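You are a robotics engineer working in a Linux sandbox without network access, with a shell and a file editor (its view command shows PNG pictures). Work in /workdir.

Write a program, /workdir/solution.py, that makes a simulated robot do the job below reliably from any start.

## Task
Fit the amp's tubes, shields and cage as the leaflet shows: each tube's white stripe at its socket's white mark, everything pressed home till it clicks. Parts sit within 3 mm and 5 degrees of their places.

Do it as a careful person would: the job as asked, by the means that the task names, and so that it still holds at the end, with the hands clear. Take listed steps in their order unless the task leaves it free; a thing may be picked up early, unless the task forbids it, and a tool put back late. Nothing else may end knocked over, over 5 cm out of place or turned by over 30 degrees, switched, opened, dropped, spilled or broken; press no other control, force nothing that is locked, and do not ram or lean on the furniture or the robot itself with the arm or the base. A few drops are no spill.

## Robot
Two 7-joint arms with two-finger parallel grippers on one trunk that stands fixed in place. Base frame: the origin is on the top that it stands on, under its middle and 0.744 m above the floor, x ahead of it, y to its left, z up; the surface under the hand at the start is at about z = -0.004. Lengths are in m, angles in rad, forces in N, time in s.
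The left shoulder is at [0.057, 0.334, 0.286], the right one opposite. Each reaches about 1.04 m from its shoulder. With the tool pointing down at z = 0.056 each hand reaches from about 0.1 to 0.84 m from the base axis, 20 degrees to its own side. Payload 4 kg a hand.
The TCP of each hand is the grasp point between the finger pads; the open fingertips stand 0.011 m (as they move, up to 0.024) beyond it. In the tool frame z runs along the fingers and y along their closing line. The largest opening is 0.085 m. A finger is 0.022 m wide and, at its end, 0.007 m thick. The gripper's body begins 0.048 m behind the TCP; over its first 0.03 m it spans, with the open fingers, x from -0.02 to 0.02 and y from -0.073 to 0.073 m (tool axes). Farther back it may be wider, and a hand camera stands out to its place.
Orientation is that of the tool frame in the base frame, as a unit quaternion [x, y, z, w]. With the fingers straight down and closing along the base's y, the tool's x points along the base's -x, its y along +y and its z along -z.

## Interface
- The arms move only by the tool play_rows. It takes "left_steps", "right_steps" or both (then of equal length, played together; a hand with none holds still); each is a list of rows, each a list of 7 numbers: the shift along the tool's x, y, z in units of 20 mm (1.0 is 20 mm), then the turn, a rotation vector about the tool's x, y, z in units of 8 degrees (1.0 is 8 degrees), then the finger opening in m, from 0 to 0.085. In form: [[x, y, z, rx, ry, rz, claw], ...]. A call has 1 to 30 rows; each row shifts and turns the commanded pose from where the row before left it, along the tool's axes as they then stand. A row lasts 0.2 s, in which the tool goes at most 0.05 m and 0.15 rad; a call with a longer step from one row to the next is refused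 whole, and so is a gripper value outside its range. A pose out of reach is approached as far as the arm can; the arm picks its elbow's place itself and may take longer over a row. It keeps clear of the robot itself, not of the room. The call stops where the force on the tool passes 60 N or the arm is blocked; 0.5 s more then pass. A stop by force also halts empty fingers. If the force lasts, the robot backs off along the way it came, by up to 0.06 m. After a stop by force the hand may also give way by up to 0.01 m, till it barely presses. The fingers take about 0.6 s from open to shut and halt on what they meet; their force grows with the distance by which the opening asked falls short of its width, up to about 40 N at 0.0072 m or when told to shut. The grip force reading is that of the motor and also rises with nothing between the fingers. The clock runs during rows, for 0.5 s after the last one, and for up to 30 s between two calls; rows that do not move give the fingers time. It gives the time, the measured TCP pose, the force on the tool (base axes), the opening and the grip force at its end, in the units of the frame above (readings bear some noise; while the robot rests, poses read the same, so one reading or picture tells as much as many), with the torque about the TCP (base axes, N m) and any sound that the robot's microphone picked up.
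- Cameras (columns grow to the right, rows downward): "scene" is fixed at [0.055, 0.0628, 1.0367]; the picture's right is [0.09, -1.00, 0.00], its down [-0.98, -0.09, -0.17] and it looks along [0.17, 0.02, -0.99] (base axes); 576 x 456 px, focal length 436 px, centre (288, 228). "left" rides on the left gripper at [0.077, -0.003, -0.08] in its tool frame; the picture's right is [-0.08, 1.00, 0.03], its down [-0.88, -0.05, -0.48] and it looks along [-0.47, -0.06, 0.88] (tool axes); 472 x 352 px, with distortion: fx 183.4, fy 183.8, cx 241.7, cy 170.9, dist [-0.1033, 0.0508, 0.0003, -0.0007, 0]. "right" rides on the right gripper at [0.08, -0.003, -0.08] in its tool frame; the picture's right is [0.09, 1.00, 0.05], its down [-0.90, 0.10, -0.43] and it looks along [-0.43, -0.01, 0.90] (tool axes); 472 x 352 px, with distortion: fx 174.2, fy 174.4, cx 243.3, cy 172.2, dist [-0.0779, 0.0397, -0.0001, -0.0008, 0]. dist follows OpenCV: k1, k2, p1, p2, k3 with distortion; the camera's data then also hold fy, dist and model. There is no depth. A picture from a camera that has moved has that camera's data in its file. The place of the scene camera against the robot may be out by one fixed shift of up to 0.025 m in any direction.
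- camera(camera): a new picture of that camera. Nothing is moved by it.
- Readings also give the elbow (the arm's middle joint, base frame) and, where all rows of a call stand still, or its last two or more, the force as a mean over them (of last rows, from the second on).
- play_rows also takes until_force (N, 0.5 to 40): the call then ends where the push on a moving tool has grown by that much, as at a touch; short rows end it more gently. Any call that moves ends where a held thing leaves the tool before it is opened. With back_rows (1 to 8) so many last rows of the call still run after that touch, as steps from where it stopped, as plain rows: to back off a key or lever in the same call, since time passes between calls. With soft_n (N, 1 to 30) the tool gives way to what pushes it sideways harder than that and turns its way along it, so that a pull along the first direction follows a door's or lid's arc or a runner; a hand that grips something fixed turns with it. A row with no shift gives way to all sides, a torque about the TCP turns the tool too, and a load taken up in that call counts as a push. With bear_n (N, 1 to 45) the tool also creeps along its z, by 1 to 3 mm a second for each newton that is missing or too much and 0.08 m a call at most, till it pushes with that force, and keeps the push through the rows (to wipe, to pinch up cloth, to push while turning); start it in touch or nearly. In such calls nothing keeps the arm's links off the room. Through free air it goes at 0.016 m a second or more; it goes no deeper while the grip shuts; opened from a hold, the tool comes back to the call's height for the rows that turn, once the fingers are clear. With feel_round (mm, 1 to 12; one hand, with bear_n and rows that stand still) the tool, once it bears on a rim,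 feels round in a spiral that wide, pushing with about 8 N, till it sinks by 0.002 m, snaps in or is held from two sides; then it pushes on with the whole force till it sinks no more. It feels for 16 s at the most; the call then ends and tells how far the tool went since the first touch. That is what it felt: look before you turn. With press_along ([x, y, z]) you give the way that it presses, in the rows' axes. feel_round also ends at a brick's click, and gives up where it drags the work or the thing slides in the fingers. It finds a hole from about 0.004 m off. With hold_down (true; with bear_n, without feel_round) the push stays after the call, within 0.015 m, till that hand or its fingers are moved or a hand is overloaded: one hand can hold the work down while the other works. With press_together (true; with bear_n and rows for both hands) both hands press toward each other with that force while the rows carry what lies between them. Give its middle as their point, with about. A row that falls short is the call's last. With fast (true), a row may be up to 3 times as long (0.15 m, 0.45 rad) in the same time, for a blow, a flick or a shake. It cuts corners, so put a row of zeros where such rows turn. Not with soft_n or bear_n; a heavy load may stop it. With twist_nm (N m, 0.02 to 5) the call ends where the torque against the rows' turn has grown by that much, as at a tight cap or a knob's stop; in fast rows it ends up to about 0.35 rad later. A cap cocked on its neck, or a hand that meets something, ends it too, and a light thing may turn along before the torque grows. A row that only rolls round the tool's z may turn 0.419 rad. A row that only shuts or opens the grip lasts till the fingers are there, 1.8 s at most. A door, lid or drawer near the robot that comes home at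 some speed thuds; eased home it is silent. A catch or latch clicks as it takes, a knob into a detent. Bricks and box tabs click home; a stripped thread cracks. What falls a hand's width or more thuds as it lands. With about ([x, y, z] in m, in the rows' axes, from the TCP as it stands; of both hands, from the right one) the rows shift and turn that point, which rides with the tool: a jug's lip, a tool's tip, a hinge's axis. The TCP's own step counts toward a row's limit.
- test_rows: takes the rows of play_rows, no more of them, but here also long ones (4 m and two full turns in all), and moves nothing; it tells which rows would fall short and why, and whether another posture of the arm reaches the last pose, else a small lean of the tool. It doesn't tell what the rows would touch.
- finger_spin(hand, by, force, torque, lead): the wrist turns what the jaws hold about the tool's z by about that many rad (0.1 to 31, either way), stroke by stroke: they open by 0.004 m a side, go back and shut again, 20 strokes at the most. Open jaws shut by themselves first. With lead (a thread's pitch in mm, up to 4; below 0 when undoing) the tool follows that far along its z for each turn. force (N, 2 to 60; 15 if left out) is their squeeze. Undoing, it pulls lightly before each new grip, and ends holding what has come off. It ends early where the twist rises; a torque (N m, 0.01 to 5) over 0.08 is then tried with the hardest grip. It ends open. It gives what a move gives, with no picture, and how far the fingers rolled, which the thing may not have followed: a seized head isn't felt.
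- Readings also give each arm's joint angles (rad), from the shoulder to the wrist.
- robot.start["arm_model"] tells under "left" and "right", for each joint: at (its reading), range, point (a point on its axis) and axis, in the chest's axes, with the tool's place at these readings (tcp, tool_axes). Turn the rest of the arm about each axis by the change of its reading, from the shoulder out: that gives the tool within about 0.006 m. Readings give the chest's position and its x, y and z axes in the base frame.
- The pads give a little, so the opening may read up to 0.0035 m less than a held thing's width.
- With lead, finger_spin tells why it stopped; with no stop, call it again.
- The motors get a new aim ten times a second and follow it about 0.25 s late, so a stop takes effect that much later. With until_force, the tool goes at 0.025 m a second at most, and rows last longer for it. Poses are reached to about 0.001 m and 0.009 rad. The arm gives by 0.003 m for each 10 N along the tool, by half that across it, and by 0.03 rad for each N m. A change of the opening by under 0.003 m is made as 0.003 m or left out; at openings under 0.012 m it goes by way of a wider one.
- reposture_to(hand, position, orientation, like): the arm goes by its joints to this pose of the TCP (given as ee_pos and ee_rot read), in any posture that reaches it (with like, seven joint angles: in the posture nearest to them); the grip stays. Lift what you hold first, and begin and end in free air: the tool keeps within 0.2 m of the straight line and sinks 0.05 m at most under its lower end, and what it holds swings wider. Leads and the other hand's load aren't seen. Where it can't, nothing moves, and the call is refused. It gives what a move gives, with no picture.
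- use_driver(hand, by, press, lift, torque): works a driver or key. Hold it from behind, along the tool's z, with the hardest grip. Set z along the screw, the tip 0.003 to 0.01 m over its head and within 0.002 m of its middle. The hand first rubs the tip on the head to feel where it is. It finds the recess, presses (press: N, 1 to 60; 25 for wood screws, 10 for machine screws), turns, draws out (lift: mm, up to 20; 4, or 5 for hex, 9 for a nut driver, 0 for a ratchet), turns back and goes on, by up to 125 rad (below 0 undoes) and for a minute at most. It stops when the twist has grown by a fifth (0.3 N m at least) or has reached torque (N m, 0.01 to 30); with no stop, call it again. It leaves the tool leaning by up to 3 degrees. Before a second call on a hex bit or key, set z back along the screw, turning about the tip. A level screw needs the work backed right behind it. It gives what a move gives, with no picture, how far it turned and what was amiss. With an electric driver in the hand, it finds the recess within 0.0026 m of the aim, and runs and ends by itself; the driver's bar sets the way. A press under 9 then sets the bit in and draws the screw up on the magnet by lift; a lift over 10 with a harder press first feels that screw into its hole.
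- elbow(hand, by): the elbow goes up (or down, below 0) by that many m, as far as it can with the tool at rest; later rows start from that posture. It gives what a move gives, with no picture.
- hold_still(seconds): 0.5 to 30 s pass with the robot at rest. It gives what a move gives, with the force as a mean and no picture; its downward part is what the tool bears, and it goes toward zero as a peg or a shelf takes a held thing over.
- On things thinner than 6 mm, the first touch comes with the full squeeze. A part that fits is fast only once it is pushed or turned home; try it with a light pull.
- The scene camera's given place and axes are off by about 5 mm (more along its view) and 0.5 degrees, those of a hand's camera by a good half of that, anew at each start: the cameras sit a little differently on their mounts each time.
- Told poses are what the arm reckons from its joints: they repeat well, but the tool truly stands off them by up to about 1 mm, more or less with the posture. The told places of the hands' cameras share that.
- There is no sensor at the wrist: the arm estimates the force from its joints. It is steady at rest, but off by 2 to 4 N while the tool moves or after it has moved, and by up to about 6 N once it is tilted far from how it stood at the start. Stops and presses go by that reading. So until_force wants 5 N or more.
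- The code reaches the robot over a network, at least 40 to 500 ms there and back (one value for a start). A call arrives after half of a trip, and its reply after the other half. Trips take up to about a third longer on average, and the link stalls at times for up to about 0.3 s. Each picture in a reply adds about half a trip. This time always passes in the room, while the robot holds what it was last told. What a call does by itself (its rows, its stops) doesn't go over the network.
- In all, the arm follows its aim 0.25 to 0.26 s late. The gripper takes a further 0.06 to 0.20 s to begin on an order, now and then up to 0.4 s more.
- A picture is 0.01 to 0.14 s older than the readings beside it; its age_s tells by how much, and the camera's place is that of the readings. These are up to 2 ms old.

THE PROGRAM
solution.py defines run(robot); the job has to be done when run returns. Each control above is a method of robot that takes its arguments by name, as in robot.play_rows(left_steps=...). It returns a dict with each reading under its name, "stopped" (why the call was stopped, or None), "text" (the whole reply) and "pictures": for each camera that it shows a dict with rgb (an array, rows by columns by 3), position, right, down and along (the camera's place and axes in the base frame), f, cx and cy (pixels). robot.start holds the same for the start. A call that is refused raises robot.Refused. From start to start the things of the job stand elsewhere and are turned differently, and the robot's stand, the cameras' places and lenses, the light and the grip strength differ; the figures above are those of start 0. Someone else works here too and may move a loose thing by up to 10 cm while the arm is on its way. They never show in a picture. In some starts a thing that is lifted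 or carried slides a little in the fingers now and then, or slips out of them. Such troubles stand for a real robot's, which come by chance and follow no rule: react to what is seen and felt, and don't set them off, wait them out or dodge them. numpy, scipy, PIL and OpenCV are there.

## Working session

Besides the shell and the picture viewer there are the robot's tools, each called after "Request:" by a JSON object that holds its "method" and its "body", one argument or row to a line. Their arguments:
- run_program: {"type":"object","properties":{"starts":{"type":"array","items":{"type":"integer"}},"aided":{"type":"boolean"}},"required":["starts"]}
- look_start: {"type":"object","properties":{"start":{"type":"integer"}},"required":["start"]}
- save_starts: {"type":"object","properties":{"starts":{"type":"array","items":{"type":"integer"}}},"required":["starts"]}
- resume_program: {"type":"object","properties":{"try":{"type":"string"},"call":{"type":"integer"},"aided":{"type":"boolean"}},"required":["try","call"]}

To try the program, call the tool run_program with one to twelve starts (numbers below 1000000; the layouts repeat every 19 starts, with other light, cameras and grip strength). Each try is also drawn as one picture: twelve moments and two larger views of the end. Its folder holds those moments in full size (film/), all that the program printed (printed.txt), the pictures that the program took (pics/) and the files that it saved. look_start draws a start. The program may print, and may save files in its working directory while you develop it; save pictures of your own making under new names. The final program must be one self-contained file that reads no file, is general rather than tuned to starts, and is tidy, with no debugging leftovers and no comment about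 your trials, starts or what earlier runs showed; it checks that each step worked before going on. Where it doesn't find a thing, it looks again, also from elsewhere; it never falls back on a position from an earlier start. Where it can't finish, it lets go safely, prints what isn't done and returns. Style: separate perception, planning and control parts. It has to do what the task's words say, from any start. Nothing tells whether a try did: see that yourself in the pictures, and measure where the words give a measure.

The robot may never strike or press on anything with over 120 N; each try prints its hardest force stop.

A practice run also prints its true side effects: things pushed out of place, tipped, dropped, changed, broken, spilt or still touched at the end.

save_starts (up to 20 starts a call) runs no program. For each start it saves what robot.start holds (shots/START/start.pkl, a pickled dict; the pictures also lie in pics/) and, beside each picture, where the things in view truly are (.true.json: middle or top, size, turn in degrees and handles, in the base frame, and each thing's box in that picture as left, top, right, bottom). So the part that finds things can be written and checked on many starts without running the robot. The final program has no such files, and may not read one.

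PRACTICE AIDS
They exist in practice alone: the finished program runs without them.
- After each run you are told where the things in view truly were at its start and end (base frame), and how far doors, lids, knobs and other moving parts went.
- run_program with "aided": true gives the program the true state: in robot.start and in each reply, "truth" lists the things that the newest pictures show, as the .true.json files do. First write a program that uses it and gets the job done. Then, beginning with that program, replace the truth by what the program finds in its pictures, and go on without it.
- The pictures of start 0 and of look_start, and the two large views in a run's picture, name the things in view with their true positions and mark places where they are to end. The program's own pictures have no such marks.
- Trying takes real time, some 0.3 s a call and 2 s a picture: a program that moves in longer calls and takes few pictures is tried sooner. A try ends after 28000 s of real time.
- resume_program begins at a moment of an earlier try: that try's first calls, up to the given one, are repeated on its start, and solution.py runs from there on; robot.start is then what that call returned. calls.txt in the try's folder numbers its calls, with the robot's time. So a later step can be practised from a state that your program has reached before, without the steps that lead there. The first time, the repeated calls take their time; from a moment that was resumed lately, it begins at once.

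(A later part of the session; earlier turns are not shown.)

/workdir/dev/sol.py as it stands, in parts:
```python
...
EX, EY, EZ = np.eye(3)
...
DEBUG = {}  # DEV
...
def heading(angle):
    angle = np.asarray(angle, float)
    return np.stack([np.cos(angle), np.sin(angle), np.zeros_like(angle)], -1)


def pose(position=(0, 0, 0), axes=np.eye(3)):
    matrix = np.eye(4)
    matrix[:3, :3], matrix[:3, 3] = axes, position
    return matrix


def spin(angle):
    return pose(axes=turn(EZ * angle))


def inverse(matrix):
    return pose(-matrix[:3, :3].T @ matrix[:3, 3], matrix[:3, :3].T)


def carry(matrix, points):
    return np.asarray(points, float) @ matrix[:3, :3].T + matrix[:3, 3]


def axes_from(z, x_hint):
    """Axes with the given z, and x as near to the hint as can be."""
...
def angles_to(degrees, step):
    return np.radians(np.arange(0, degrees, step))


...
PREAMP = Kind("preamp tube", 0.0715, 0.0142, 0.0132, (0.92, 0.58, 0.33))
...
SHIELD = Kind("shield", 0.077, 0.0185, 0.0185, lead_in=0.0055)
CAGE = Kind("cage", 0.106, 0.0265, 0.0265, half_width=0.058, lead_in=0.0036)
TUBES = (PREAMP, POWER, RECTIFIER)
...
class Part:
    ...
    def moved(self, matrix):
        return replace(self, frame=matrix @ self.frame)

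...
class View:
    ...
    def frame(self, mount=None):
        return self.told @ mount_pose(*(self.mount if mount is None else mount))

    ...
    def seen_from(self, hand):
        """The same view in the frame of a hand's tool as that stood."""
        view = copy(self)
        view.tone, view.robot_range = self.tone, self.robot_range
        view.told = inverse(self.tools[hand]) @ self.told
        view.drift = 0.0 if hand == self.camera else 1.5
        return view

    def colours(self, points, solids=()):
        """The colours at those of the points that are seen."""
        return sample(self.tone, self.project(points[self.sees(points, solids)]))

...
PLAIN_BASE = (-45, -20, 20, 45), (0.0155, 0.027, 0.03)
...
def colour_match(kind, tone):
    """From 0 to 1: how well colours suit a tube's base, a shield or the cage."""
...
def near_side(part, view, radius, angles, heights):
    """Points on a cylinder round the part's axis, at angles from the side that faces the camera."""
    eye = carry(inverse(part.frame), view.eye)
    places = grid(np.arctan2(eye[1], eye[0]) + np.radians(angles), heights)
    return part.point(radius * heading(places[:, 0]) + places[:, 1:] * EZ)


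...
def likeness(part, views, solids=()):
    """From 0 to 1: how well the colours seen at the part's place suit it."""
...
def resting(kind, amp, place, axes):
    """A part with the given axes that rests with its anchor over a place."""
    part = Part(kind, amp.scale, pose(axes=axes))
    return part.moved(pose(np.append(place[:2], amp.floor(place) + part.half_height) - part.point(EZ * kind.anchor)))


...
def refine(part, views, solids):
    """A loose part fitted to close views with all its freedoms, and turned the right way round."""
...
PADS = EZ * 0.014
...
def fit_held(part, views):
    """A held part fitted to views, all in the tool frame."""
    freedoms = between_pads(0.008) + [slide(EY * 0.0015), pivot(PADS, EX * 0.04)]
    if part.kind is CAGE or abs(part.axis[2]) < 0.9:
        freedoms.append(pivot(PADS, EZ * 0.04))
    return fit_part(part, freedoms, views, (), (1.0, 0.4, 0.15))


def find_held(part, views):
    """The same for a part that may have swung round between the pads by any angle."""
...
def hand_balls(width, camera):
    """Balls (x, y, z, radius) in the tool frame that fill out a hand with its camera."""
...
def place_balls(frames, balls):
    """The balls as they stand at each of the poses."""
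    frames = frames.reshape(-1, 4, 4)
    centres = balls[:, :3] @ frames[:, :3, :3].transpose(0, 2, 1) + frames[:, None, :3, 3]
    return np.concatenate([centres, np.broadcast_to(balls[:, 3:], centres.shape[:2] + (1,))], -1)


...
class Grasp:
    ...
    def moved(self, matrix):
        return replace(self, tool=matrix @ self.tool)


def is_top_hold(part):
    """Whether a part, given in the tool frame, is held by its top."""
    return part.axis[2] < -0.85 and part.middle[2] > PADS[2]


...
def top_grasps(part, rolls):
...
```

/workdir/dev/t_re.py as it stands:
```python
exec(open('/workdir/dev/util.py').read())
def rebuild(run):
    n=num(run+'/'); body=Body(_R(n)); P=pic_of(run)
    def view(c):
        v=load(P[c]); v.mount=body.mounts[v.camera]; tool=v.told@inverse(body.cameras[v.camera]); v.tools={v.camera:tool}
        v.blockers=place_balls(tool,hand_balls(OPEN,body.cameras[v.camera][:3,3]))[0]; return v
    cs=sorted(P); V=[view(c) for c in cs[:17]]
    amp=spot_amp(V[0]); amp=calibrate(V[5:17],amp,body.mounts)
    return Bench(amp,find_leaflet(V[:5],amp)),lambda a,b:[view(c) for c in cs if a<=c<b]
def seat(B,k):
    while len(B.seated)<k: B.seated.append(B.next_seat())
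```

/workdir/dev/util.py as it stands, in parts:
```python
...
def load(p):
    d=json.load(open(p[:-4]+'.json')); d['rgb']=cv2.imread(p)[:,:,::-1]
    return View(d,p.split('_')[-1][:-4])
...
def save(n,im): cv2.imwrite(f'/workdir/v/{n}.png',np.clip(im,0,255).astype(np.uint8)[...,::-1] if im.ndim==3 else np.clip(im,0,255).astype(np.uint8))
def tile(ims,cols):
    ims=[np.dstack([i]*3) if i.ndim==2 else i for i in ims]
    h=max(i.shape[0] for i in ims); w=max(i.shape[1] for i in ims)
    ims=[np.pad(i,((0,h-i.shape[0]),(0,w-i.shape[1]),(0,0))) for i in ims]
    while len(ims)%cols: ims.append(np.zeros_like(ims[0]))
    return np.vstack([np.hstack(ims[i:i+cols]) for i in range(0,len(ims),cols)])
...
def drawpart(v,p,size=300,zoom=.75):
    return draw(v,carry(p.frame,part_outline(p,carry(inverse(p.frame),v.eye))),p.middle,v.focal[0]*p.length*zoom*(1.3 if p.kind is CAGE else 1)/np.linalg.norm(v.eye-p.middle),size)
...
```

```bash
cd /workdir && grep -n "def seen_from" -A14 src/c_view.py; grep -n "^def likeness" -B1 -A28 src/e_parts.py; sed -n '/^PREAMP\|^TUBES/,/^STEPS/p' src/b_kit.py | head -30; grep -n "^def part_outline" -A22 src/e_parts.py
```

```text
96:    def seen_from(self, hand):
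97-        """The same view in the frame of a hand's tool as that stood."""
98-        view = copy(self)
99-        view.tone, view.robot_range = self.tone, self.robot_range
100-        view.told = inverse(self.tools[hand]) @ self.told
101-        view.drift = 0.0 if hand == self.camera else 1.5
102-        return view
103-
104-    def colours(self, points, solids=()):
105-        """The colours at those of the points that are seen."""
106-        return sample(self.tone, self.project(points[self.sees(points, solids)]))
107-
108-    def plan_view(self, sheet, solids=()):
109-        """The colours at the points of a sheet, and which of them are seen."""
110-        return sample(self.tone, self.project(sheet)), self.sees(sheet, solids)
82-
83:def likeness(part, views, solids=()):
84-    """From 0 to 1: how well the colours seen at the part's place suit it."""
85-    kind, body, dimness, marks = part.kind, [[0.0]], [[1.0]], []
86-    light = HOLDER_GLOW if kind is POWER and part.is_standing else 1
87-    for view in views:
88-        if kind is CAGE:
89-            points = part.point(grid([0], np.linspace(-0.05, 0.05, 7), np.linspace(0.005, 0.1, 7)))
90-        elif abs(unit(view.eye - part.middle) @ part.axis) > 0.94:
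91-            continue
92-        elif kind is SHIELD:
93-            points = near_side(part, view, kind.radius, (-62, 62), np.linspace(0.01, 0.067, 6))
94-            around = view.colours(near_side(part, view, 0.034, (-90, 90), np.linspace(-0.02, 0.1, 8)), solids)
95-            if len(around):
96-                dimness.append(ramp(view.colours(points, solids).mean(-1) / np.median(around), 1.6, 1.15) ** 2)
97-        else:
98-            points = near_side(part, view, kind.radius, *PLAIN_BASE)
99-            inner = near_side(part, view, 0.004, (-50, 0, 50), np.linspace(0.045, kind.length - 0.008, 5))
100-            tone = view.colours(inner, solids)
101-            dimness.append(greyness(tone) * ramp(tone.mean(-1), 1.15, 0.8) ** part.is_lying)
102-        body.append(colour_match(kind, view.colours(points, solids) / light))
103-        if part.is_lying and kind is not CAGE:
104-            marks.append((lettering if kind.is_tube else sheen)(part, view, solids))
105-    marked = np.median([mark for mark in marks if mark is not None] or [0.4 if marks else 1.0])
106-    return float(np.concatenate(body).mean() * np.concatenate(dimness).mean() * marked)
107-
108-
109-def top_evidence(part, views, solids=()):
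110-    """Above zero if a part's top is where its frame has it, below if at its other end.
111-
PREAMP = Kind("preamp tube", 0.0715, 0.0142, 0.0132, (0.92, 0.58, 0.33))
POWER = Kind("power tube", 0.0895, 0.0155, 0.0145, (0.3, 0.3, 0.3))
RECTIFIER = Kind("rectifier", 0.0965, 0.016, 0.0151, (1.1, 0.32, 0.3))
SHIELD = Kind("shield", 0.077, 0.0185, 0.0185, lead_in=0.0055)
CAGE = Kind("cage", 0.106, 0.0265, 0.0265, half_width=0.058, lead_in=0.0036)
TUBES = (PREAMP, POWER, RECTIFIER)

# The leaflet's steps: each part and where its foot sits in the amp's frame.
STEPS = [(kind, (0, y, SOCKET_TOP - PINS)) for kind, y in zip((PREAMP, PREAMP, POWER, RECTIFIER), SOCKET_Y)]
37:def part_outline(part, eye):
38-    kind, scale = part.kind, part.scale
39-    if kind is CAGE:
40-        return box_outline(eye, *part.corners)
41-    if kind is SHIELD:
42-        return drum_outline(eye, 0, part.length, part.radius)
43-    from_above = unit(eye)[2] > 0.5
44-    return scale * np.vstack([
45-        drum_outline(eye / scale, 0.002, PINS - 0.002, 0.0037, rims=(False, False))[:2 * (unit(eye)[2] < 0.3)],
46-        drum_outline(eye / scale, PINS, BASE_TOP, kind.radius, lids=(True, False)),
47-        drum_outline(eye / scale, BASE_TOP + 0.003, kind.length - 0.012, kind.top_radius,
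48-                     rims=(False, from_above), lids=(False, False)),
49-        dome_outline(eye / scale, kind.length - 0.01, kind.length + 0.0005, kind.top_radius)[:99 * part.is_standing]])
50-
51-
52-def fit_part(part, freedoms, views, solids=(), rounds=(1.0, 0.25)):
53-    frame, support = fit_outline(partial(part_outline, part), part.frame, freedoms, views, solids, rounds)
54-    return replace(part, frame=frame, score=support)
55-
56-
57-def near_side(part, view, radius, angles, heights):
58-    """Points on a cylinder round the part's axis, at angles from the side that faces the camera."""
59-    eye = carry(inverse(part.frame), view.eye)
```

```bash
cd /workdir && ls runs/*/n/*_turned.pkl | wc -l; ls runs/*/n/*_offer.pkl | wc -l; cat > dev/x117.py <<'E'
exec(open('/workdir/dev/t_re.py').read())
B,V=rebuild('047_start117'); s=B.amp.scale
def shown(a,b):
    vs=V(a,b); T=vs[0].tools['right']; best=None
    for sg in (1,-1):
        out=[]
        for v,ang in zip(vs[1:],angles_to(360,40)):
            v=copy(v); v.tools=dict(v.tools,right=T@spin(sg*ang)); v.blockers=np.vstack([v.blockers,place_balls(v.tools['right'],hand_balls(0.027,np.array([.08,0,-.08])))[0]]); out.append(v)
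        yield out
p=Part(PREAMP,s,pose()); g=next(top_grasps(p,[0])); held=p.moved(inverse(g.tool)); print('meant',held.frame[:3,3])
ims=[]; D=[]
for a,b in ((260,282),(288,310),(344,363)):
  res=[]
  for raw in shown(a,b):
    vs=[v.seen_from('right') for v in raw]; f=find_held(held,vs); print(a,len(vs),'found',f.frame[:3,3],f.axis,round(f.score,3),DEBUG['held'],round(likeness(f,vs),2))
    r=[fit_held(held.moved(pose(EZ*o)),[v.seen_from('right') for v in raw]) for o in (-.016,-.008,0,.008,.016,.024)]
    print('   ',[(round(1000*x.frame[2,3]),round(float(x.score),2),round(likeness(x,vs),2)) for x in r]); res.append((max(x.score for x in r),raw,vs,f))
  _,raw,vs,f=max(res,key=lambda r:r[0]); ims+=[drawpart(vs[0],f),drawpart(vs[2],f)]; D.append(raw)
# offer
vs=V(241,249); T=vs[2].tools['left']
for v in vs:
    v.tools['left']=T; v.blockers=np.vstack([v.blockers,place_balls(T,hand_balls(0.03,np.array([.08,0,-.08])))[0]]) if v.camera=='right' else place_balls(T,hand_balls(0.03,np.array([.08,0,-.08])))[0]
ex=V(215,225); part=refine(resting(PREAMP,B.amp,np.array([.177,.126,0]),axes_from(heading(np.radians(191)),EZ)),ex,[]); print(part.middle,part.axis,part.score)
gt=V(228,229)[0].tools['left']@pose(EZ*.07); h=part.moved(inverse(gt)); print('as grasped',h.frame[:3,3],h.axis); h0=h
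for sub in (vs[:3],vs[:2]+vs[3:]):
    w=[v.seen_from('left') for v in sub]; h=find_held(h,w); print('offer',h.frame[:3,3],h.axis,h.score,DEBUG['held'],likeness(h,w)); ims+=[drawpart(x,h) for x in w[:3]]
pickle.dump((held,D,h0,vs),open('/workdir/dev/x117.pkl','wb'))
save('a',tile(ims,6))
E
python3 dev/x117.py
```

```text
215
778
meant [0.     0.     0.0732]
260 9 found [0.0006 0.0012 0.0869] [-0.0242 -0.03   -0.9993] 0.417 (0.2547853354157418, 0.44925230509954006) 0.85
    [(56, 0.36, 0.0), (57, 0.36, 0.0), (80, 0.25, 0.29), (86, 0.4, 0.85), (87, 0.43, 0.85), (86, 0.36, 0.85)]
260 9 found [ 0.     -0.001   0.0854] [-0.0137  0.0063 -0.9999] 0.366 (0.2692134541546968, 0.4360001232350178) 0.85
    [(56, 0.32, 0.0), (57, 0.33, 0.0), (80, 0.27, 0.49), (85, 0.36, 0.85), (87, 0.4, 0.85), (86, 0.38, 0.85)]
288 9 found [ 0.0003 -0.0004  0.0883] [-0.022  -0.0038 -0.9998] 0.501 (0.2924908077602455, 0.48388324608480554) 0.91
    [(56, 0.39, 0.0), (56, 0.39, 0.0), (79, 0.29, 0.29), (88, 0.48, 0.91), (88, 0.47, 0.9), (88, 0.45, 0.91)]
288 9 found [-0.0001  0.0006  0.0876] [-0.008  -0.0114 -0.9999] 0.434 (0.21137627881041676, 0.4489889117062627) 0.9
    [(56, 0.41, 0.0), (58, 0.3, 0.0), (65, 0.21, 0.0), (87, 0.46, 0.91), (88, 0.45, 0.91), (87, 0.46, 0.91)]Traceback (most recent call last):
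  File "/workdir/dev/x117.py", line 14, in <module>
    for raw in shown(a,b):
               ~~~~~^^^^^
  File "/workdir/dev/x117.py", line 4, in shown
    vs=V(a,b); T=vs[0].tools['right']; best=None
                 ~~~~~~~~~~~^^^^^^^^^
KeyError: 'right'
```

View /workdir/v/a.png

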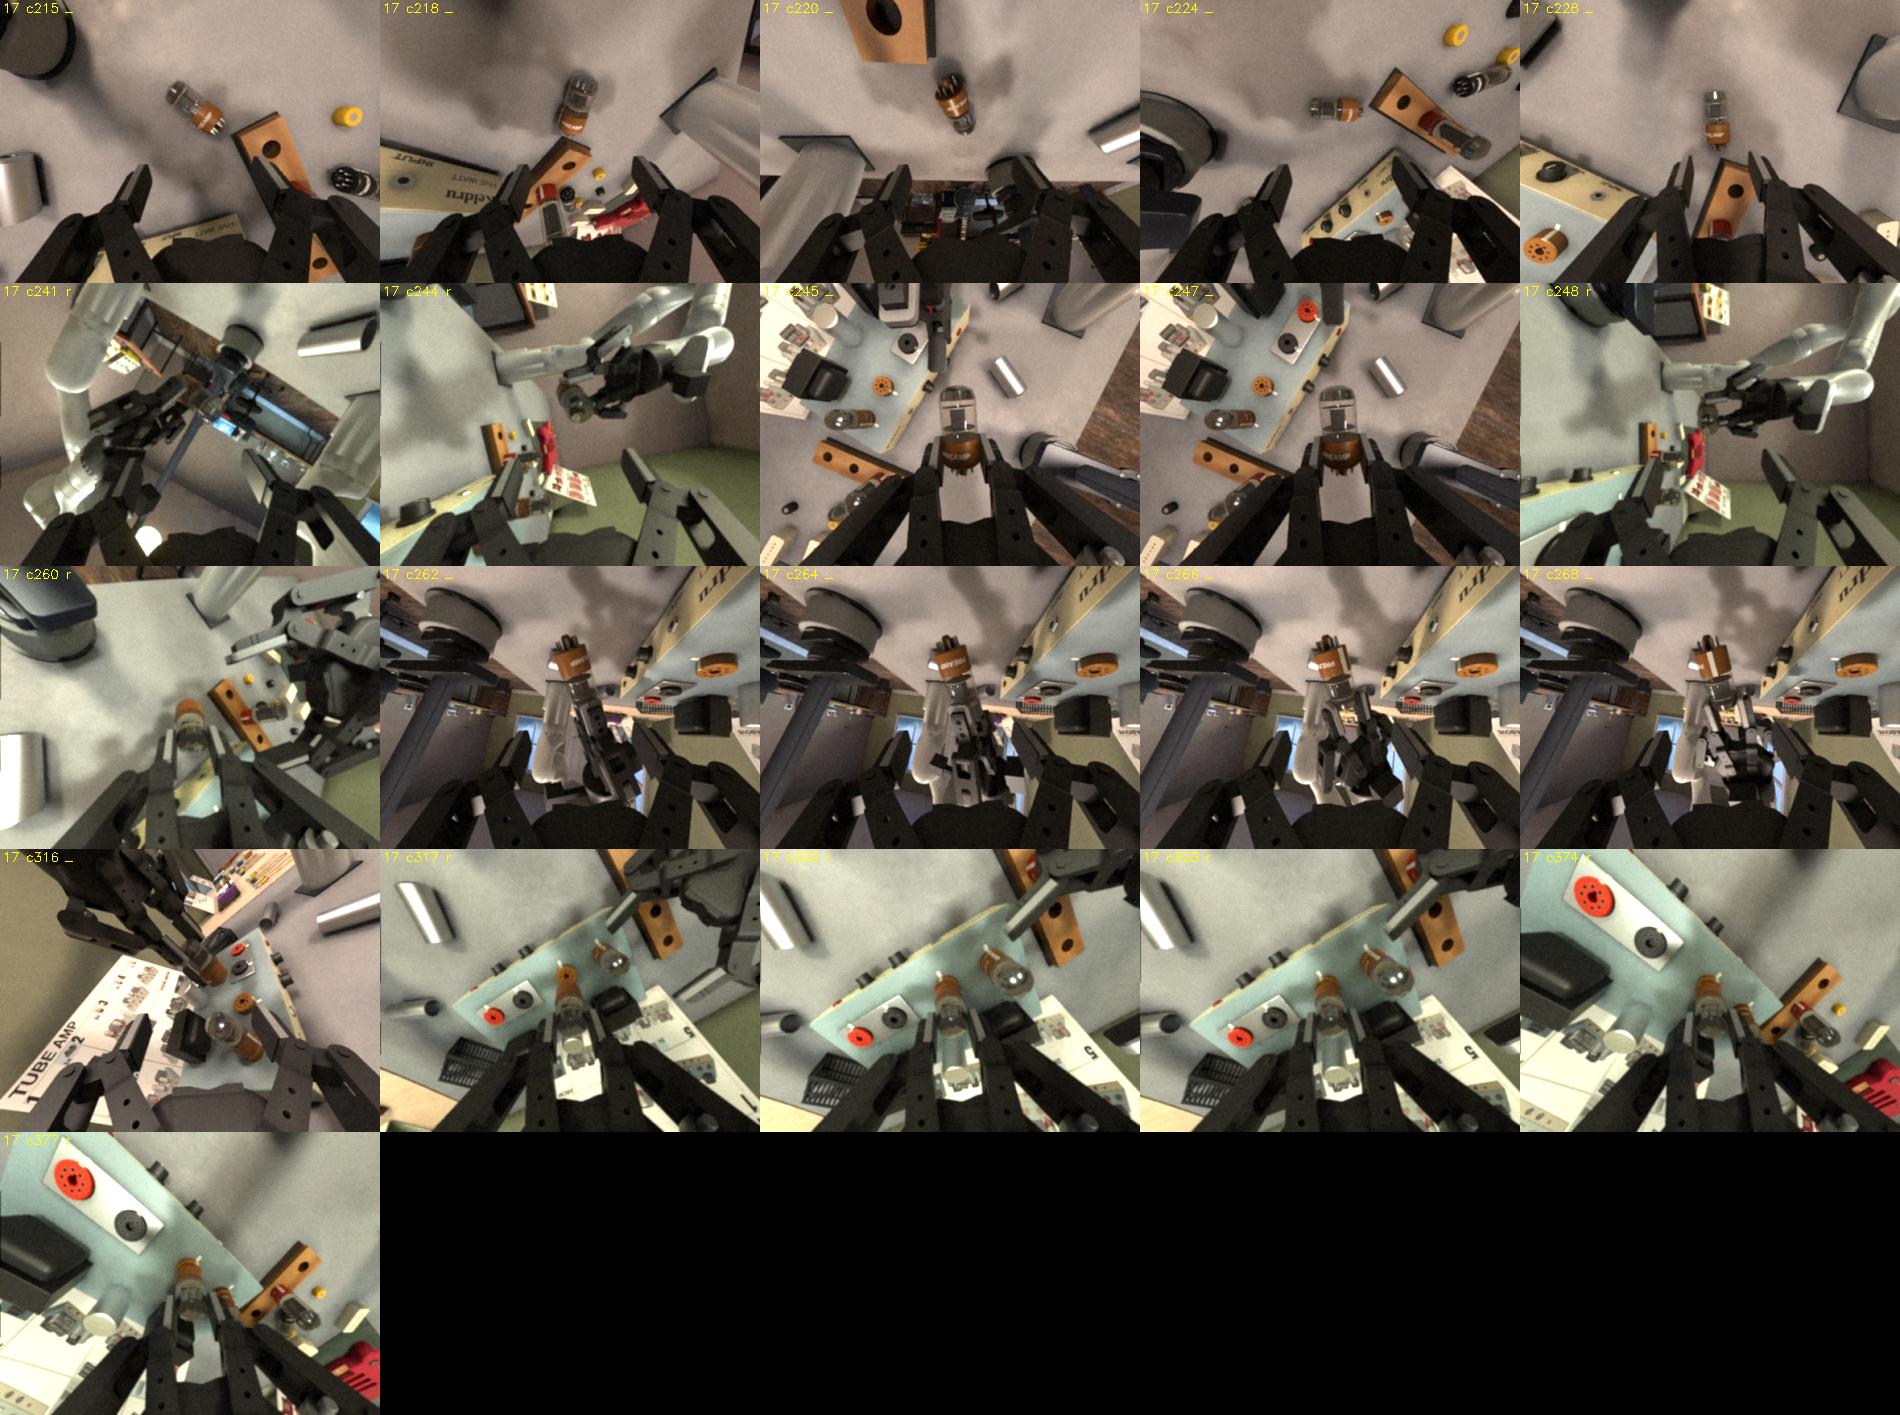

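```bash
cd /workdir && sed -i 's/(344,363)/(343,363)/' dev/x117.py && python3 dev/x117.py | tail -8
```

```text
343 9 found [ 0.0003 -0.0002  0.0871] [-0.0283  0.013  -0.9995] 0.44 (0.31739699714597247, 0.4516433020603259) 0.85
    [(56, 0.36, 0.0), (56, 0.39, 0.0), (79, 0.32, 0.21), (87, 0.44, 0.85), (87, 0.45, 0.85), (87, 0.42, 0.85)]
343 9 found [-0.0003  0.0008  0.0873] [ 0.0086 -0.0175 -0.9998] 0.426 (0.28915164291074313, 0.4424064197805351) 0.87
    [(56, 0.3, 0.0), (62, 0.21, 0.0), (78, 0.29, 0.22), (87, 0.43, 0.87), (87, 0.43, 0.87), (87, 0.42, 0.87)]
[0.195  0.1337 0.0126] [0.9192 0.3885 0.064 ] 0.03502115405511297
as grasped [ 0.0307 -0.0006  0.0229] [-0.9511  0.0216 -0.3083]
offer [ 0.0223 -0.0003  0.0224] [-0.9599  0.0186 -0.2796] 0.268524776340164 (0.268524776340164, 0.38683309116240794) 0.06996371362111042
offer [0.0216 0.001  0.0231] [-0.9563  0.0022 -0.2923] 0.3867410375875246 (0.3867410375875246, 0.38365539911123636) 0.08065839531836326
```

View /workdir/v/a.png

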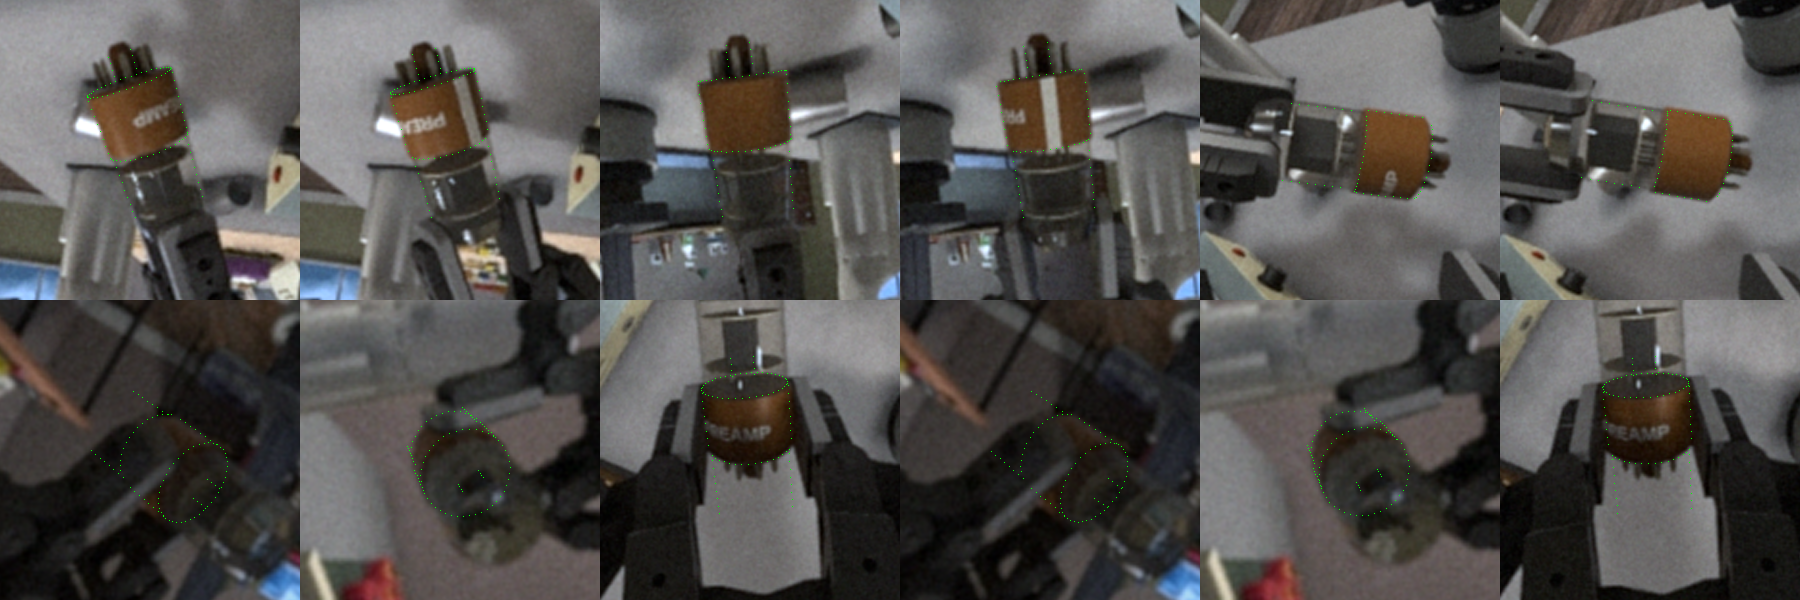

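```bash
cd /workdir && python3 - <<'E'
s=open('/workdir/dev/x117.py').read()
s=s.replace("part=refine(resting(PREAMP,B.amp,np.array([.177,.126,0]),axes_from(heading(np.radians(191)),EZ)),ex,[])","gt=V(228,229)[0].tools['left']@pose(EZ*.07); part=max((refine(resting(PREAMP,B.amp,carry(gt,PADS+EX*.015)*[1,1,0],axes_from(sg*gt[:3,0]*[1,1,0],EZ)),ex,[]) for sg in (1,-1)),key=lambda p:p.score)")
s=s.replace("ims+=[drawpart(vs[0],f),drawpart(vs[2],f)]; ","")
open('/workdir/dev/x117.py','w').write(s)
E
python3 dev/x117.py | tail -4
```

```text
[0.176  0.126  0.0121] [-0.9287 -0.3708  0.0051] 0.47540627557184273
as grasped [-0.0239  0.0002  0.0071] [ 0.9703 -0.0016  0.2418]
offer [-0.0222  0.0005  0.0105] [ 0.9696 -0.017   0.2442] 0.42906067277766 (0.42906067277766, 0) 0.20309925853418323
offer [-0.0271 -0.      0.0059] [ 0.954  -0.0026  0.2997] 0.3771636357211862 (0.3771636357211862, 0.41708263335068757) 0.0
```

View /workdir/v/a.png

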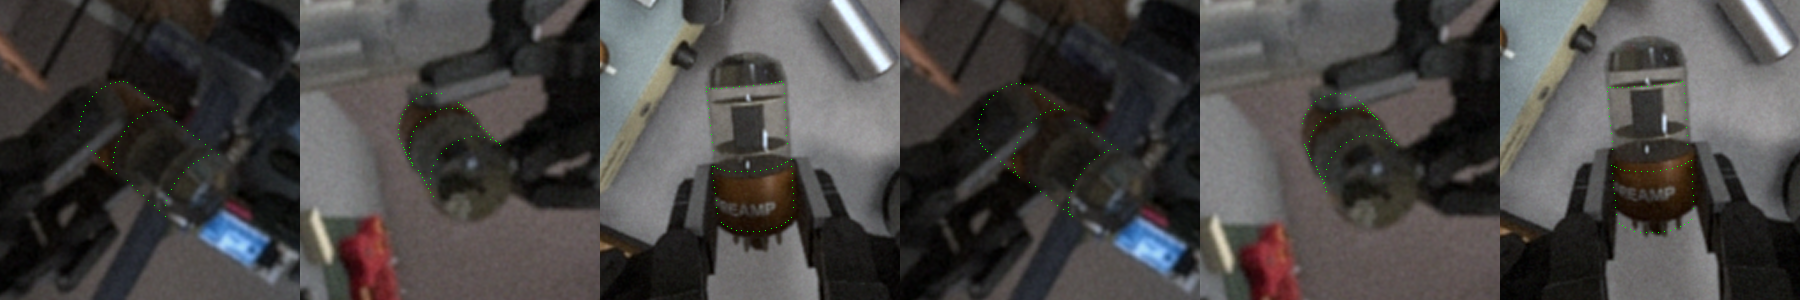

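```bash
cd /workdir && grep -n "^def colour_match" -A16 src/e_parts.py; grep -n "PLAIN_BASE =" src/*.py; grep -n "^def fit_outline" -A62 src/cc_edges.py; cat dev/t_offer.py | head -20; sed -n '60,100p' dev/util.py | cut -c1-200
```

```text
24:def colour_match(kind, tone):
25-    """From 0 to 1: how well colours suit a tube's base, a shield or the cage."""
26-    level, (red, yellow) = tone.mean(-1), hues(tone)
27-    if kind is PREAMP:
28-        return (ramp(red, 0.15, 0.32) * ramp(red, 0.95, 0.7) * ramp(yellow, 0, 0.15)
29-                * ramp(level, 2.0, 1.5) * ramp(level, 0.25, 0.45))
30-    if kind is RECTIFIER:
31-        return ramp(red, 0.55, 0.8) * ramp(tone[..., 0], 0.3, 0.5)
32-    if kind is SHIELD:
33-        return greyness(tone) * ramp(level, 0.25, 0.45)
34-    return greyness(tone) * (ramp(level, 0.85, 0.5) if kind is POWER else ramp(level, 0.7, 0.4))
35-
36-
37-def part_outline(part, eye):
38-    kind, scale = part.kind, part.scale
39-    if kind is CAGE:
40-        return box_outline(eye, *part.corners)
src/e_parts.py:6:PLAIN_BASE = (-45, -20, 20, 45), (0.0155, 0.027, 0.03)
143:def fit_outline(outline, frame, freedoms, views, solids=(), rounds=(1.0, 0.25)):
144-    """The pose near `frame` at which the outline lies best on the pictures' edges, and its support.
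145-
146-    Views that may have drifted are brought into line with it.
147-    """
148-    support = 0.0
149-    for share in rounds:
150-        search = EdgeSearch(outline, frame, np.multiply(freedoms, share), views, solids)
151-        if search.count < 8:
152-            return frame, 0.0
153-        values = search.best()
154-        frame = expm(np.tensordot(values[:len(freedoms)] * share, freedoms, 1)) @ frame
155-        support = search.merit(values)
156-        for view in views:
157-            view.centre = view.centre + view.drift * values[-2:]
158-    return frame, support
exec(open('/workdir/dev/util.py').read())
from multiprocessing import Pool
import time
cv2.setNumThreads(1)
def one(f):
    k=pickle.load(open(f,'rb')); name=f.split('/')[3]+'/'+f.split('/')[-1][:3]
    p=k['part']
    key=p.kind.name.split()[0]; T=[t for t in k.get('truth',[]) if key in t['name']]
    if not T: return None
    def err(p):
        w=p.moved(k['views'][-1].tools[k['hand']]); return round(1000*min(np.linalg.norm(t['centre']-w.middle) for t in T))
    V=[v.seen_from(k['hand']) for v in k['views']]; t=time.time()
    f=find_held(p,V)
    return name,p.kind.name,err(k['found']),err(f),np.round(DEBUG['held'],2),round(time.time()-t,1)
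with Pool(2) as P: R=[r for r in P.map(one,sorted(glob.glob('/workdir/runs/02*/n/*_offer.pkl'))) if r]
for r in R:
    if max(r[2:4])>=6: print(*r)
print(len(R),np.mean([r[5] for r in R]))
import types
_m=types.ModuleType('sol'); _m.__dict__.update(globals()); sys.modules['sol']=_m
def N(run,i):
    return pickle.load(open(glob.glob(f'/workdir/runs/{run}/n/{i:03d}_*.pkl')[0],'rb'))
def notes(pat,tag):
    for p in sorted(glob.glob(f'/workdir/runs/{pat}/n/*_{tag}.pkl')):
        yield p.split('/')[3]+'/'+p.split('/')[-1][:3],pickle.load(open(p,'rb'))
class _R:
    def __init__(s,n): s.start=pickle.load(open(f'/workdir/shots/{n}/start.pkl','rb'))
def mkjob(n):
    j=Job(_R(n)); j.bench=pickle.load(open(f'/workdir/dev/bench_{n}.pkl','rb')); return j
def schem(b,extra=(),k=560,lines=()):
    im=np.full((int(.72*k),int(.95*k),3),40,np.uint8)
    px=lambda p:(int((.5-p[1])*k),int((.7-p[0])*k))
    def poly(s,col):
        c=carry(s.frame,grid((-1,1),(-1,1),(-1,1))*s.half) if not(s.is_round and s.frame[2,2]>.9) else carry(s.frame,heading(np.arange(0,6.3,.3))*s.half[0])
        cv2.polylines(im,[cv2.convexHull(np.array([px(q) for q in c]))],True,col)
    for s in b.amp.solids()+[b.leaflet]+trunk_solids()[:3]+b.holder_solids()[:1]+b.clutter: poly(s,(150,150,150))
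    for p,col in [(p,{PREAMP:(255,160,0),POWER:(0,200,255),RECTIFIER:(255,50,50)}.get(p.kind,(255,255,255))) for p in b.loose]+[(p,(0,255,0)) for p in extra]:
        poly(p.solid(),col); cv2.circle(im,px(p.frame[:3,3]),3,col,-1)
    for a,c in lines: cv2.arrowedLine(im,px(a),px(c),(255,0,255))
    return im
def pic_of(run):
    """call number -> picture path, for runs of the final"""
    n=lambda p:int(os.path.basename(p).split('_')[0])
    fs=[f for f in sorted(glob.glob(f'/workdir/runs/{run}/pics/*.png'),key=n) if n(f)>0]
    cs=[int(l.split()[0]) for l in open(f'/workdir/runs/{run}/calls.txt') if l.split()[3]=='camera']
    assert len(fs)==len(cs),(len(fs),len(cs))
    return dict(zip(cs,fs))
```

```bash
cd /workdir && cat > dev/t_axial.py <<'E'
exec(open('/workdir/dev/util.py').read())
from multiprocessing import Pool
import time
cv2.setNumThreads(1)
def tint(p,V):
    if not p.kind.is_tube: return 0.
    return float(np.concatenate([[0.]]+[colour_match(p.kind,v.colours(near_side(p,v,p.kind.radius,*PLAIN_BASE))) for v in V]).mean())
def one(f):
    k=pickle.load(open(f,'rb')); name=f.split('/')[3]+'/'+f.split('/')[-1][:-4]
    p=k['found']; p=replace(p,kind=[x for x in TUBES+(SHIELD,CAGE) if x.name==p.kind.name][0])
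    if p.score<.2: return None
    V=[v.seen_from(k['hand']) for v in k['views']]; t=time.time(); out=[]
    for o in (0,-.032,-.024,-.016,-.008,.008,.016,.024,.032):
        g=fit_held(p.moved(pose(o*p.axis)),[copy(v) for v in V]); out.append((1000*o,1000*(g.frame[:3,3]-p.frame[:3,3])@p.axis,g.score,tint(g,V)))
    return name,p.kind.name,len(V),is_top_hold(p),np.array(out),p.frame[2,3],time.time()-t
F=sorted(glob.glob('/workdir/runs/*/n/*_turned.pkl'))+sorted(glob.glob('/workdir/runs/0[234]*/n/*_offer.pkl'))[::3]
with Pool(2) as P: R=[r for r in P.map(one,F,4) if r]
pickle.dump(R,open('/workdir/dev/axial.pkl','wb')); print(len(R),np.mean([r[-1] for r in R]))
E
time timeout 570 python3 dev/t_axial.py; cat > dev/t_axial2.py <<'E'
import pickle,numpy as np,collections
np.set_printoptions(precision=2,suppress=True,linewidth=200)
R=pickle.load(open('/workdir/dev/axial.pkl','rb')); G=collections.defaultdict(list)
for name,kind,n,top,o,z,t in R:
    tag='inspect' if n>5 else 'lineup' if 'turned' in name else 'offer'
    f=o[np.abs(o[:,1])>4]; tr=o[np.abs(o[:,1])<=4]
    if len(f) and len(tr): G[tag,kind].append((o[0,2],o[0,3],f[:,2].max()-o[0,2],(f[:,2]+.15*f[:,3]).max()-o[0,2]-.15*o[0,3],(f[:,2]+.15*f[:,3]).max()-(tr[:,2]+.15*tr[:,3]).max(),f[:,2].max(),len(tr)))
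for k,v in sorted(G.items()):
    v=np.array(v); P=lambda i,q:np.percentile(v[:,i],q)
    print(k,len(v),'score',P(0,[0,10,50]),'tint',P(1,[0,50]),'false',P(5,[50,100]),'false-true',P(2,[50,90,100]),'merit',P(3,[50,90,100]),'vs best',P(4,[50,90,100]),'basin',P(6,[0,50]))
E
python3 dev/t_axial2.py
```

```text
463 0.275411916345551
('inspect', 'cage') 13 score [0.41 0.44 0.57] tint [0. 0.] false [0.37 0.43] false-true [-0.21 -0.13 -0.1 ] merit [-0.21 -0.13 -0.1 ] vs best [-0.22 -0.15 -0.1 ] basin [2. 3.]
('inspect', 'power tube') 14 score [0.4  0.47 0.54] tint [0.65 0.82] false [0.33 0.44] false-true [-0.2  -0.15 -0.14] merit [-0.23 -0.16 -0.15] vs best [-0.23 -0.16 -0.15] basin [2. 3.]
('inspect', 'preamp tube') 32 score [0.31 0.41 0.52] tint [0.52 0.91] false [0.36 0.57] false-true [-0.17 -0.06 -0.02] merit [-0.28 -0.19 -0.12] vs best [-0.29 -0.19 -0.13] basin [2. 3.]
('inspect', 'rectifier') 12 score [0.42 0.43 0.54] tint [0.8  0.91] false [0.33 0.39] false-true [-0.21 -0.18 -0.14] merit [-0.34 -0.26 -0.21] vs best [-0.35 -0.28 -0.21] basin [3. 3.]
('inspect', 'shield') 50 score [0.32 0.48 0.6 ] tint [0. 0.] false [0.34 0.5 ] false-true [-0.27 -0.19 -0.13] merit [-0.27 -0.19 -0.13] vs best [-0.27 -0.19 -0.13] basin [3. 3.]
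('lineup', 'cage') 14 score [0.45 0.47 0.5 ] tint [0. 0.] false [0.31 0.34] false-true [-0.2  -0.16 -0.12] merit [-0.2  -0.16 -0.12] vs best [-0.2  -0.17 -0.12] basin [3. 3.]
('lineup', 'power tube') 13 score [0.53 0.54 0.62] tint [0.81 0.96] false [0.41 0.5 ] false-true [-0.23 -0.09 -0.03] merit [-0.27 -0.11 -0.01] vs best [-0.29 -0.12 -0.01] basin [2. 3.]
('lineup', 'preamp tube') 25 score [0.51 0.56 0.65] tint [0.48 0.82] false [0.44 0.61] false-true [-0.21 -0.12 -0.05] merit [-0.31 -0.19 -0.1 ] vs best [-0.32 -0.2  -0.11] basin [2. 3.]
('lineup', 'rectifier') 12 score [0.5  0.52 0.59] tint [0.48 0.78] false [0.44 0.59] false-true [-0.17 -0.03  0.  ] merit [-0.27 -0.08  0.05] vs best [-0.27 -0.08  0.05] basin [1. 3.]
('lineup', 'shield') 30 score [0.39 0.43 0.55] tint [0. 0.] false [0.35 0.42] false-true [-0.19 -0.09 -0.07] merit [-0.19 -0.09 -0.07] vs best [-0.19 -0.1  -0.07] basin [3. 3.]
('offer', 'cage') 33 score [0.47 0.5  0.58] tint [0. 0.] false [0.31 0.5 ] false-true [-0.28 -0.19 -0.03] merit [-0.28 -0.19 -0.03] vs best [-0.3  -0.21 -0.06] basin [3. 4.]
('offer', 'power tube') 24 score [0.41 0.46 0.53] tint [0.5  0.92] false [0.37 0.45] false-true [-0.15 -0.08  0.  ] merit [-0.18 -0.1  -0.  ] vs best [-0.19 -0.1  -0.01] basin [2. 3.]
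('offer', 'preamp tube') 81 score [0.21 0.39 0.49] tint [0.02 0.21] false [0.36 0.51] false-true [-0.13 -0.03  0.11] merit [-0.14 -0.05  0.1 ] vs best [-0.16 -0.05  0.09] basin [1. 3.]
('offer', 'rectifier') 21 score [0.38 0.42 0.53] tint [0.05 0.38] false [0.37 0.49] false-true [-0.14 -0.05  0.01] merit [-0.15 -0.06  0.  ] vs best [-0.16 -0.06  0.  ] basin [2. 3.]
('offer', 'shield') 87 score [0.35 0.41 0.47] tint [0. 0.] false [0.29 0.49] false-true [-0.18 -0.1  -0.04] merit [-0.18 -0.1  -0.04] vs best [-0.19 -0.12 -0.06] basin [2. 4.]
real	1m42.055s
user	3m13.572s
sys	0m2.744s
```

```bash
cd /workdir; ls; ls dev src; wc -l src/*; cmp solution.py dev/final_047.py && echo same
```

```text
__pycache__
dev
pics
runs
shots
solution.py
src
start0
v
dev:
__pycache__
axial.pkl
bench_0.pkl
bench_1.pkl
bench_10.pkl
bench_105.pkl
bench_11.pkl
bench_113.pkl
bench_12.pkl
bench_13.pkl
bench_14.pkl
bench_15.pkl
bench_16.pkl
bench_17.pkl
bench_18.pkl
bench_2.pkl
bench_20.pkl
bench_22.pkl
bench_28.pkl
bench_3.pkl
bench_4.pkl
bench_5.pkl
bench_6.pkl
bench_7.pkl
bench_8.pkl
bench_9.pkl
cal.pkl
dir2.pkl
e1.py
e2.py
e3.py
ends2.pkl
exp_base.py
extra_c.py
extra_drop.py
extra_w.py
extra_x.py
final.py
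final_033.py
final_038.py
final_041.py
final_044.py
final_047.py
fit.txt
fits.pkl
flats.pkl
harness.py
leafs.pkl
lg.sh
m1.py
m10.py
m11.py
m12.py
m13.py
m14.py
m15.py
m16.py
m17.py
m2.py
m3.py
m4.py
m5.py
m6.py
m7.py
m8.py
m9.py
mk.sh
mkbench.py
mont.py
names.py
pics.py
refs.pkl
rep.py
s1.py
s2.py
s3.py
s4.py
s5.py
seq.py
sheet.py
sol.py
src_041
sur.pkl
surveys.py
t_arm.py
t_axial.py
t_axial2.py
t_cal.py
t_dir.py
t_dir2.py
t_empty.py
t_ends.py
t_ends2.py
t_ends3.py
t_ex.py
t_ex2.py
t_ex3.py
t_fall.py
t_fall2.py
t_fall3.py
t_fit.py
t_flip.py
t_follow.py
t_hover.py
t_hv.py
t_job_old.py
t_leaf.py
t_leaf2.py
t_lean.py
t_load.py
t_load2.py
t_meet.py
t_offer.py
t_pick.py
t_put.py
t_rate.py
t_re.py
t_ref.py
t_show.py
t_sight.py
t_sing.py
t_slide.py
t_spot.py
t_stand.py
t_stripe.py
t_stripe2.py
t_stripe3.py
t_stripe4.py
t_stripe5.py
t_sur.py
t_watch.py
t_yaw.py
util.py
x105.py
x105b.py
x113.py
x113b.py
x117.pkl
x117.py
x23.py
x23b.py
x_shove.py
yaw.pkl

src:
a_head.py
b_kit.py
c_view.py
cc_edges.py
d_amp.py
e_parts.py
f_bench.py
g_held.py
m_arm.py
n_world.py
p_grasp.py
q_shove.py
r_body.py
s_scout.py
t_hands.py
u_job.py
   145 src/a_head.py
   151 src/b_kit.py
   150 src/c_view.py
   158 src/cc_edges.py
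   105 src/d_amp.py
   246 src/e_parts.py
   344 src/f_bench.py
   132 src/g_held.py
   106 src/m_arm.py
   287 src/n_world.py
   285 src/p_grasp.py
   183 src/q_shove.py
   141 src/r_body.py
   187 src/s_scout.py
   427 src/t_hands.py
    85 src/u_job.py
  3132 total
same
```

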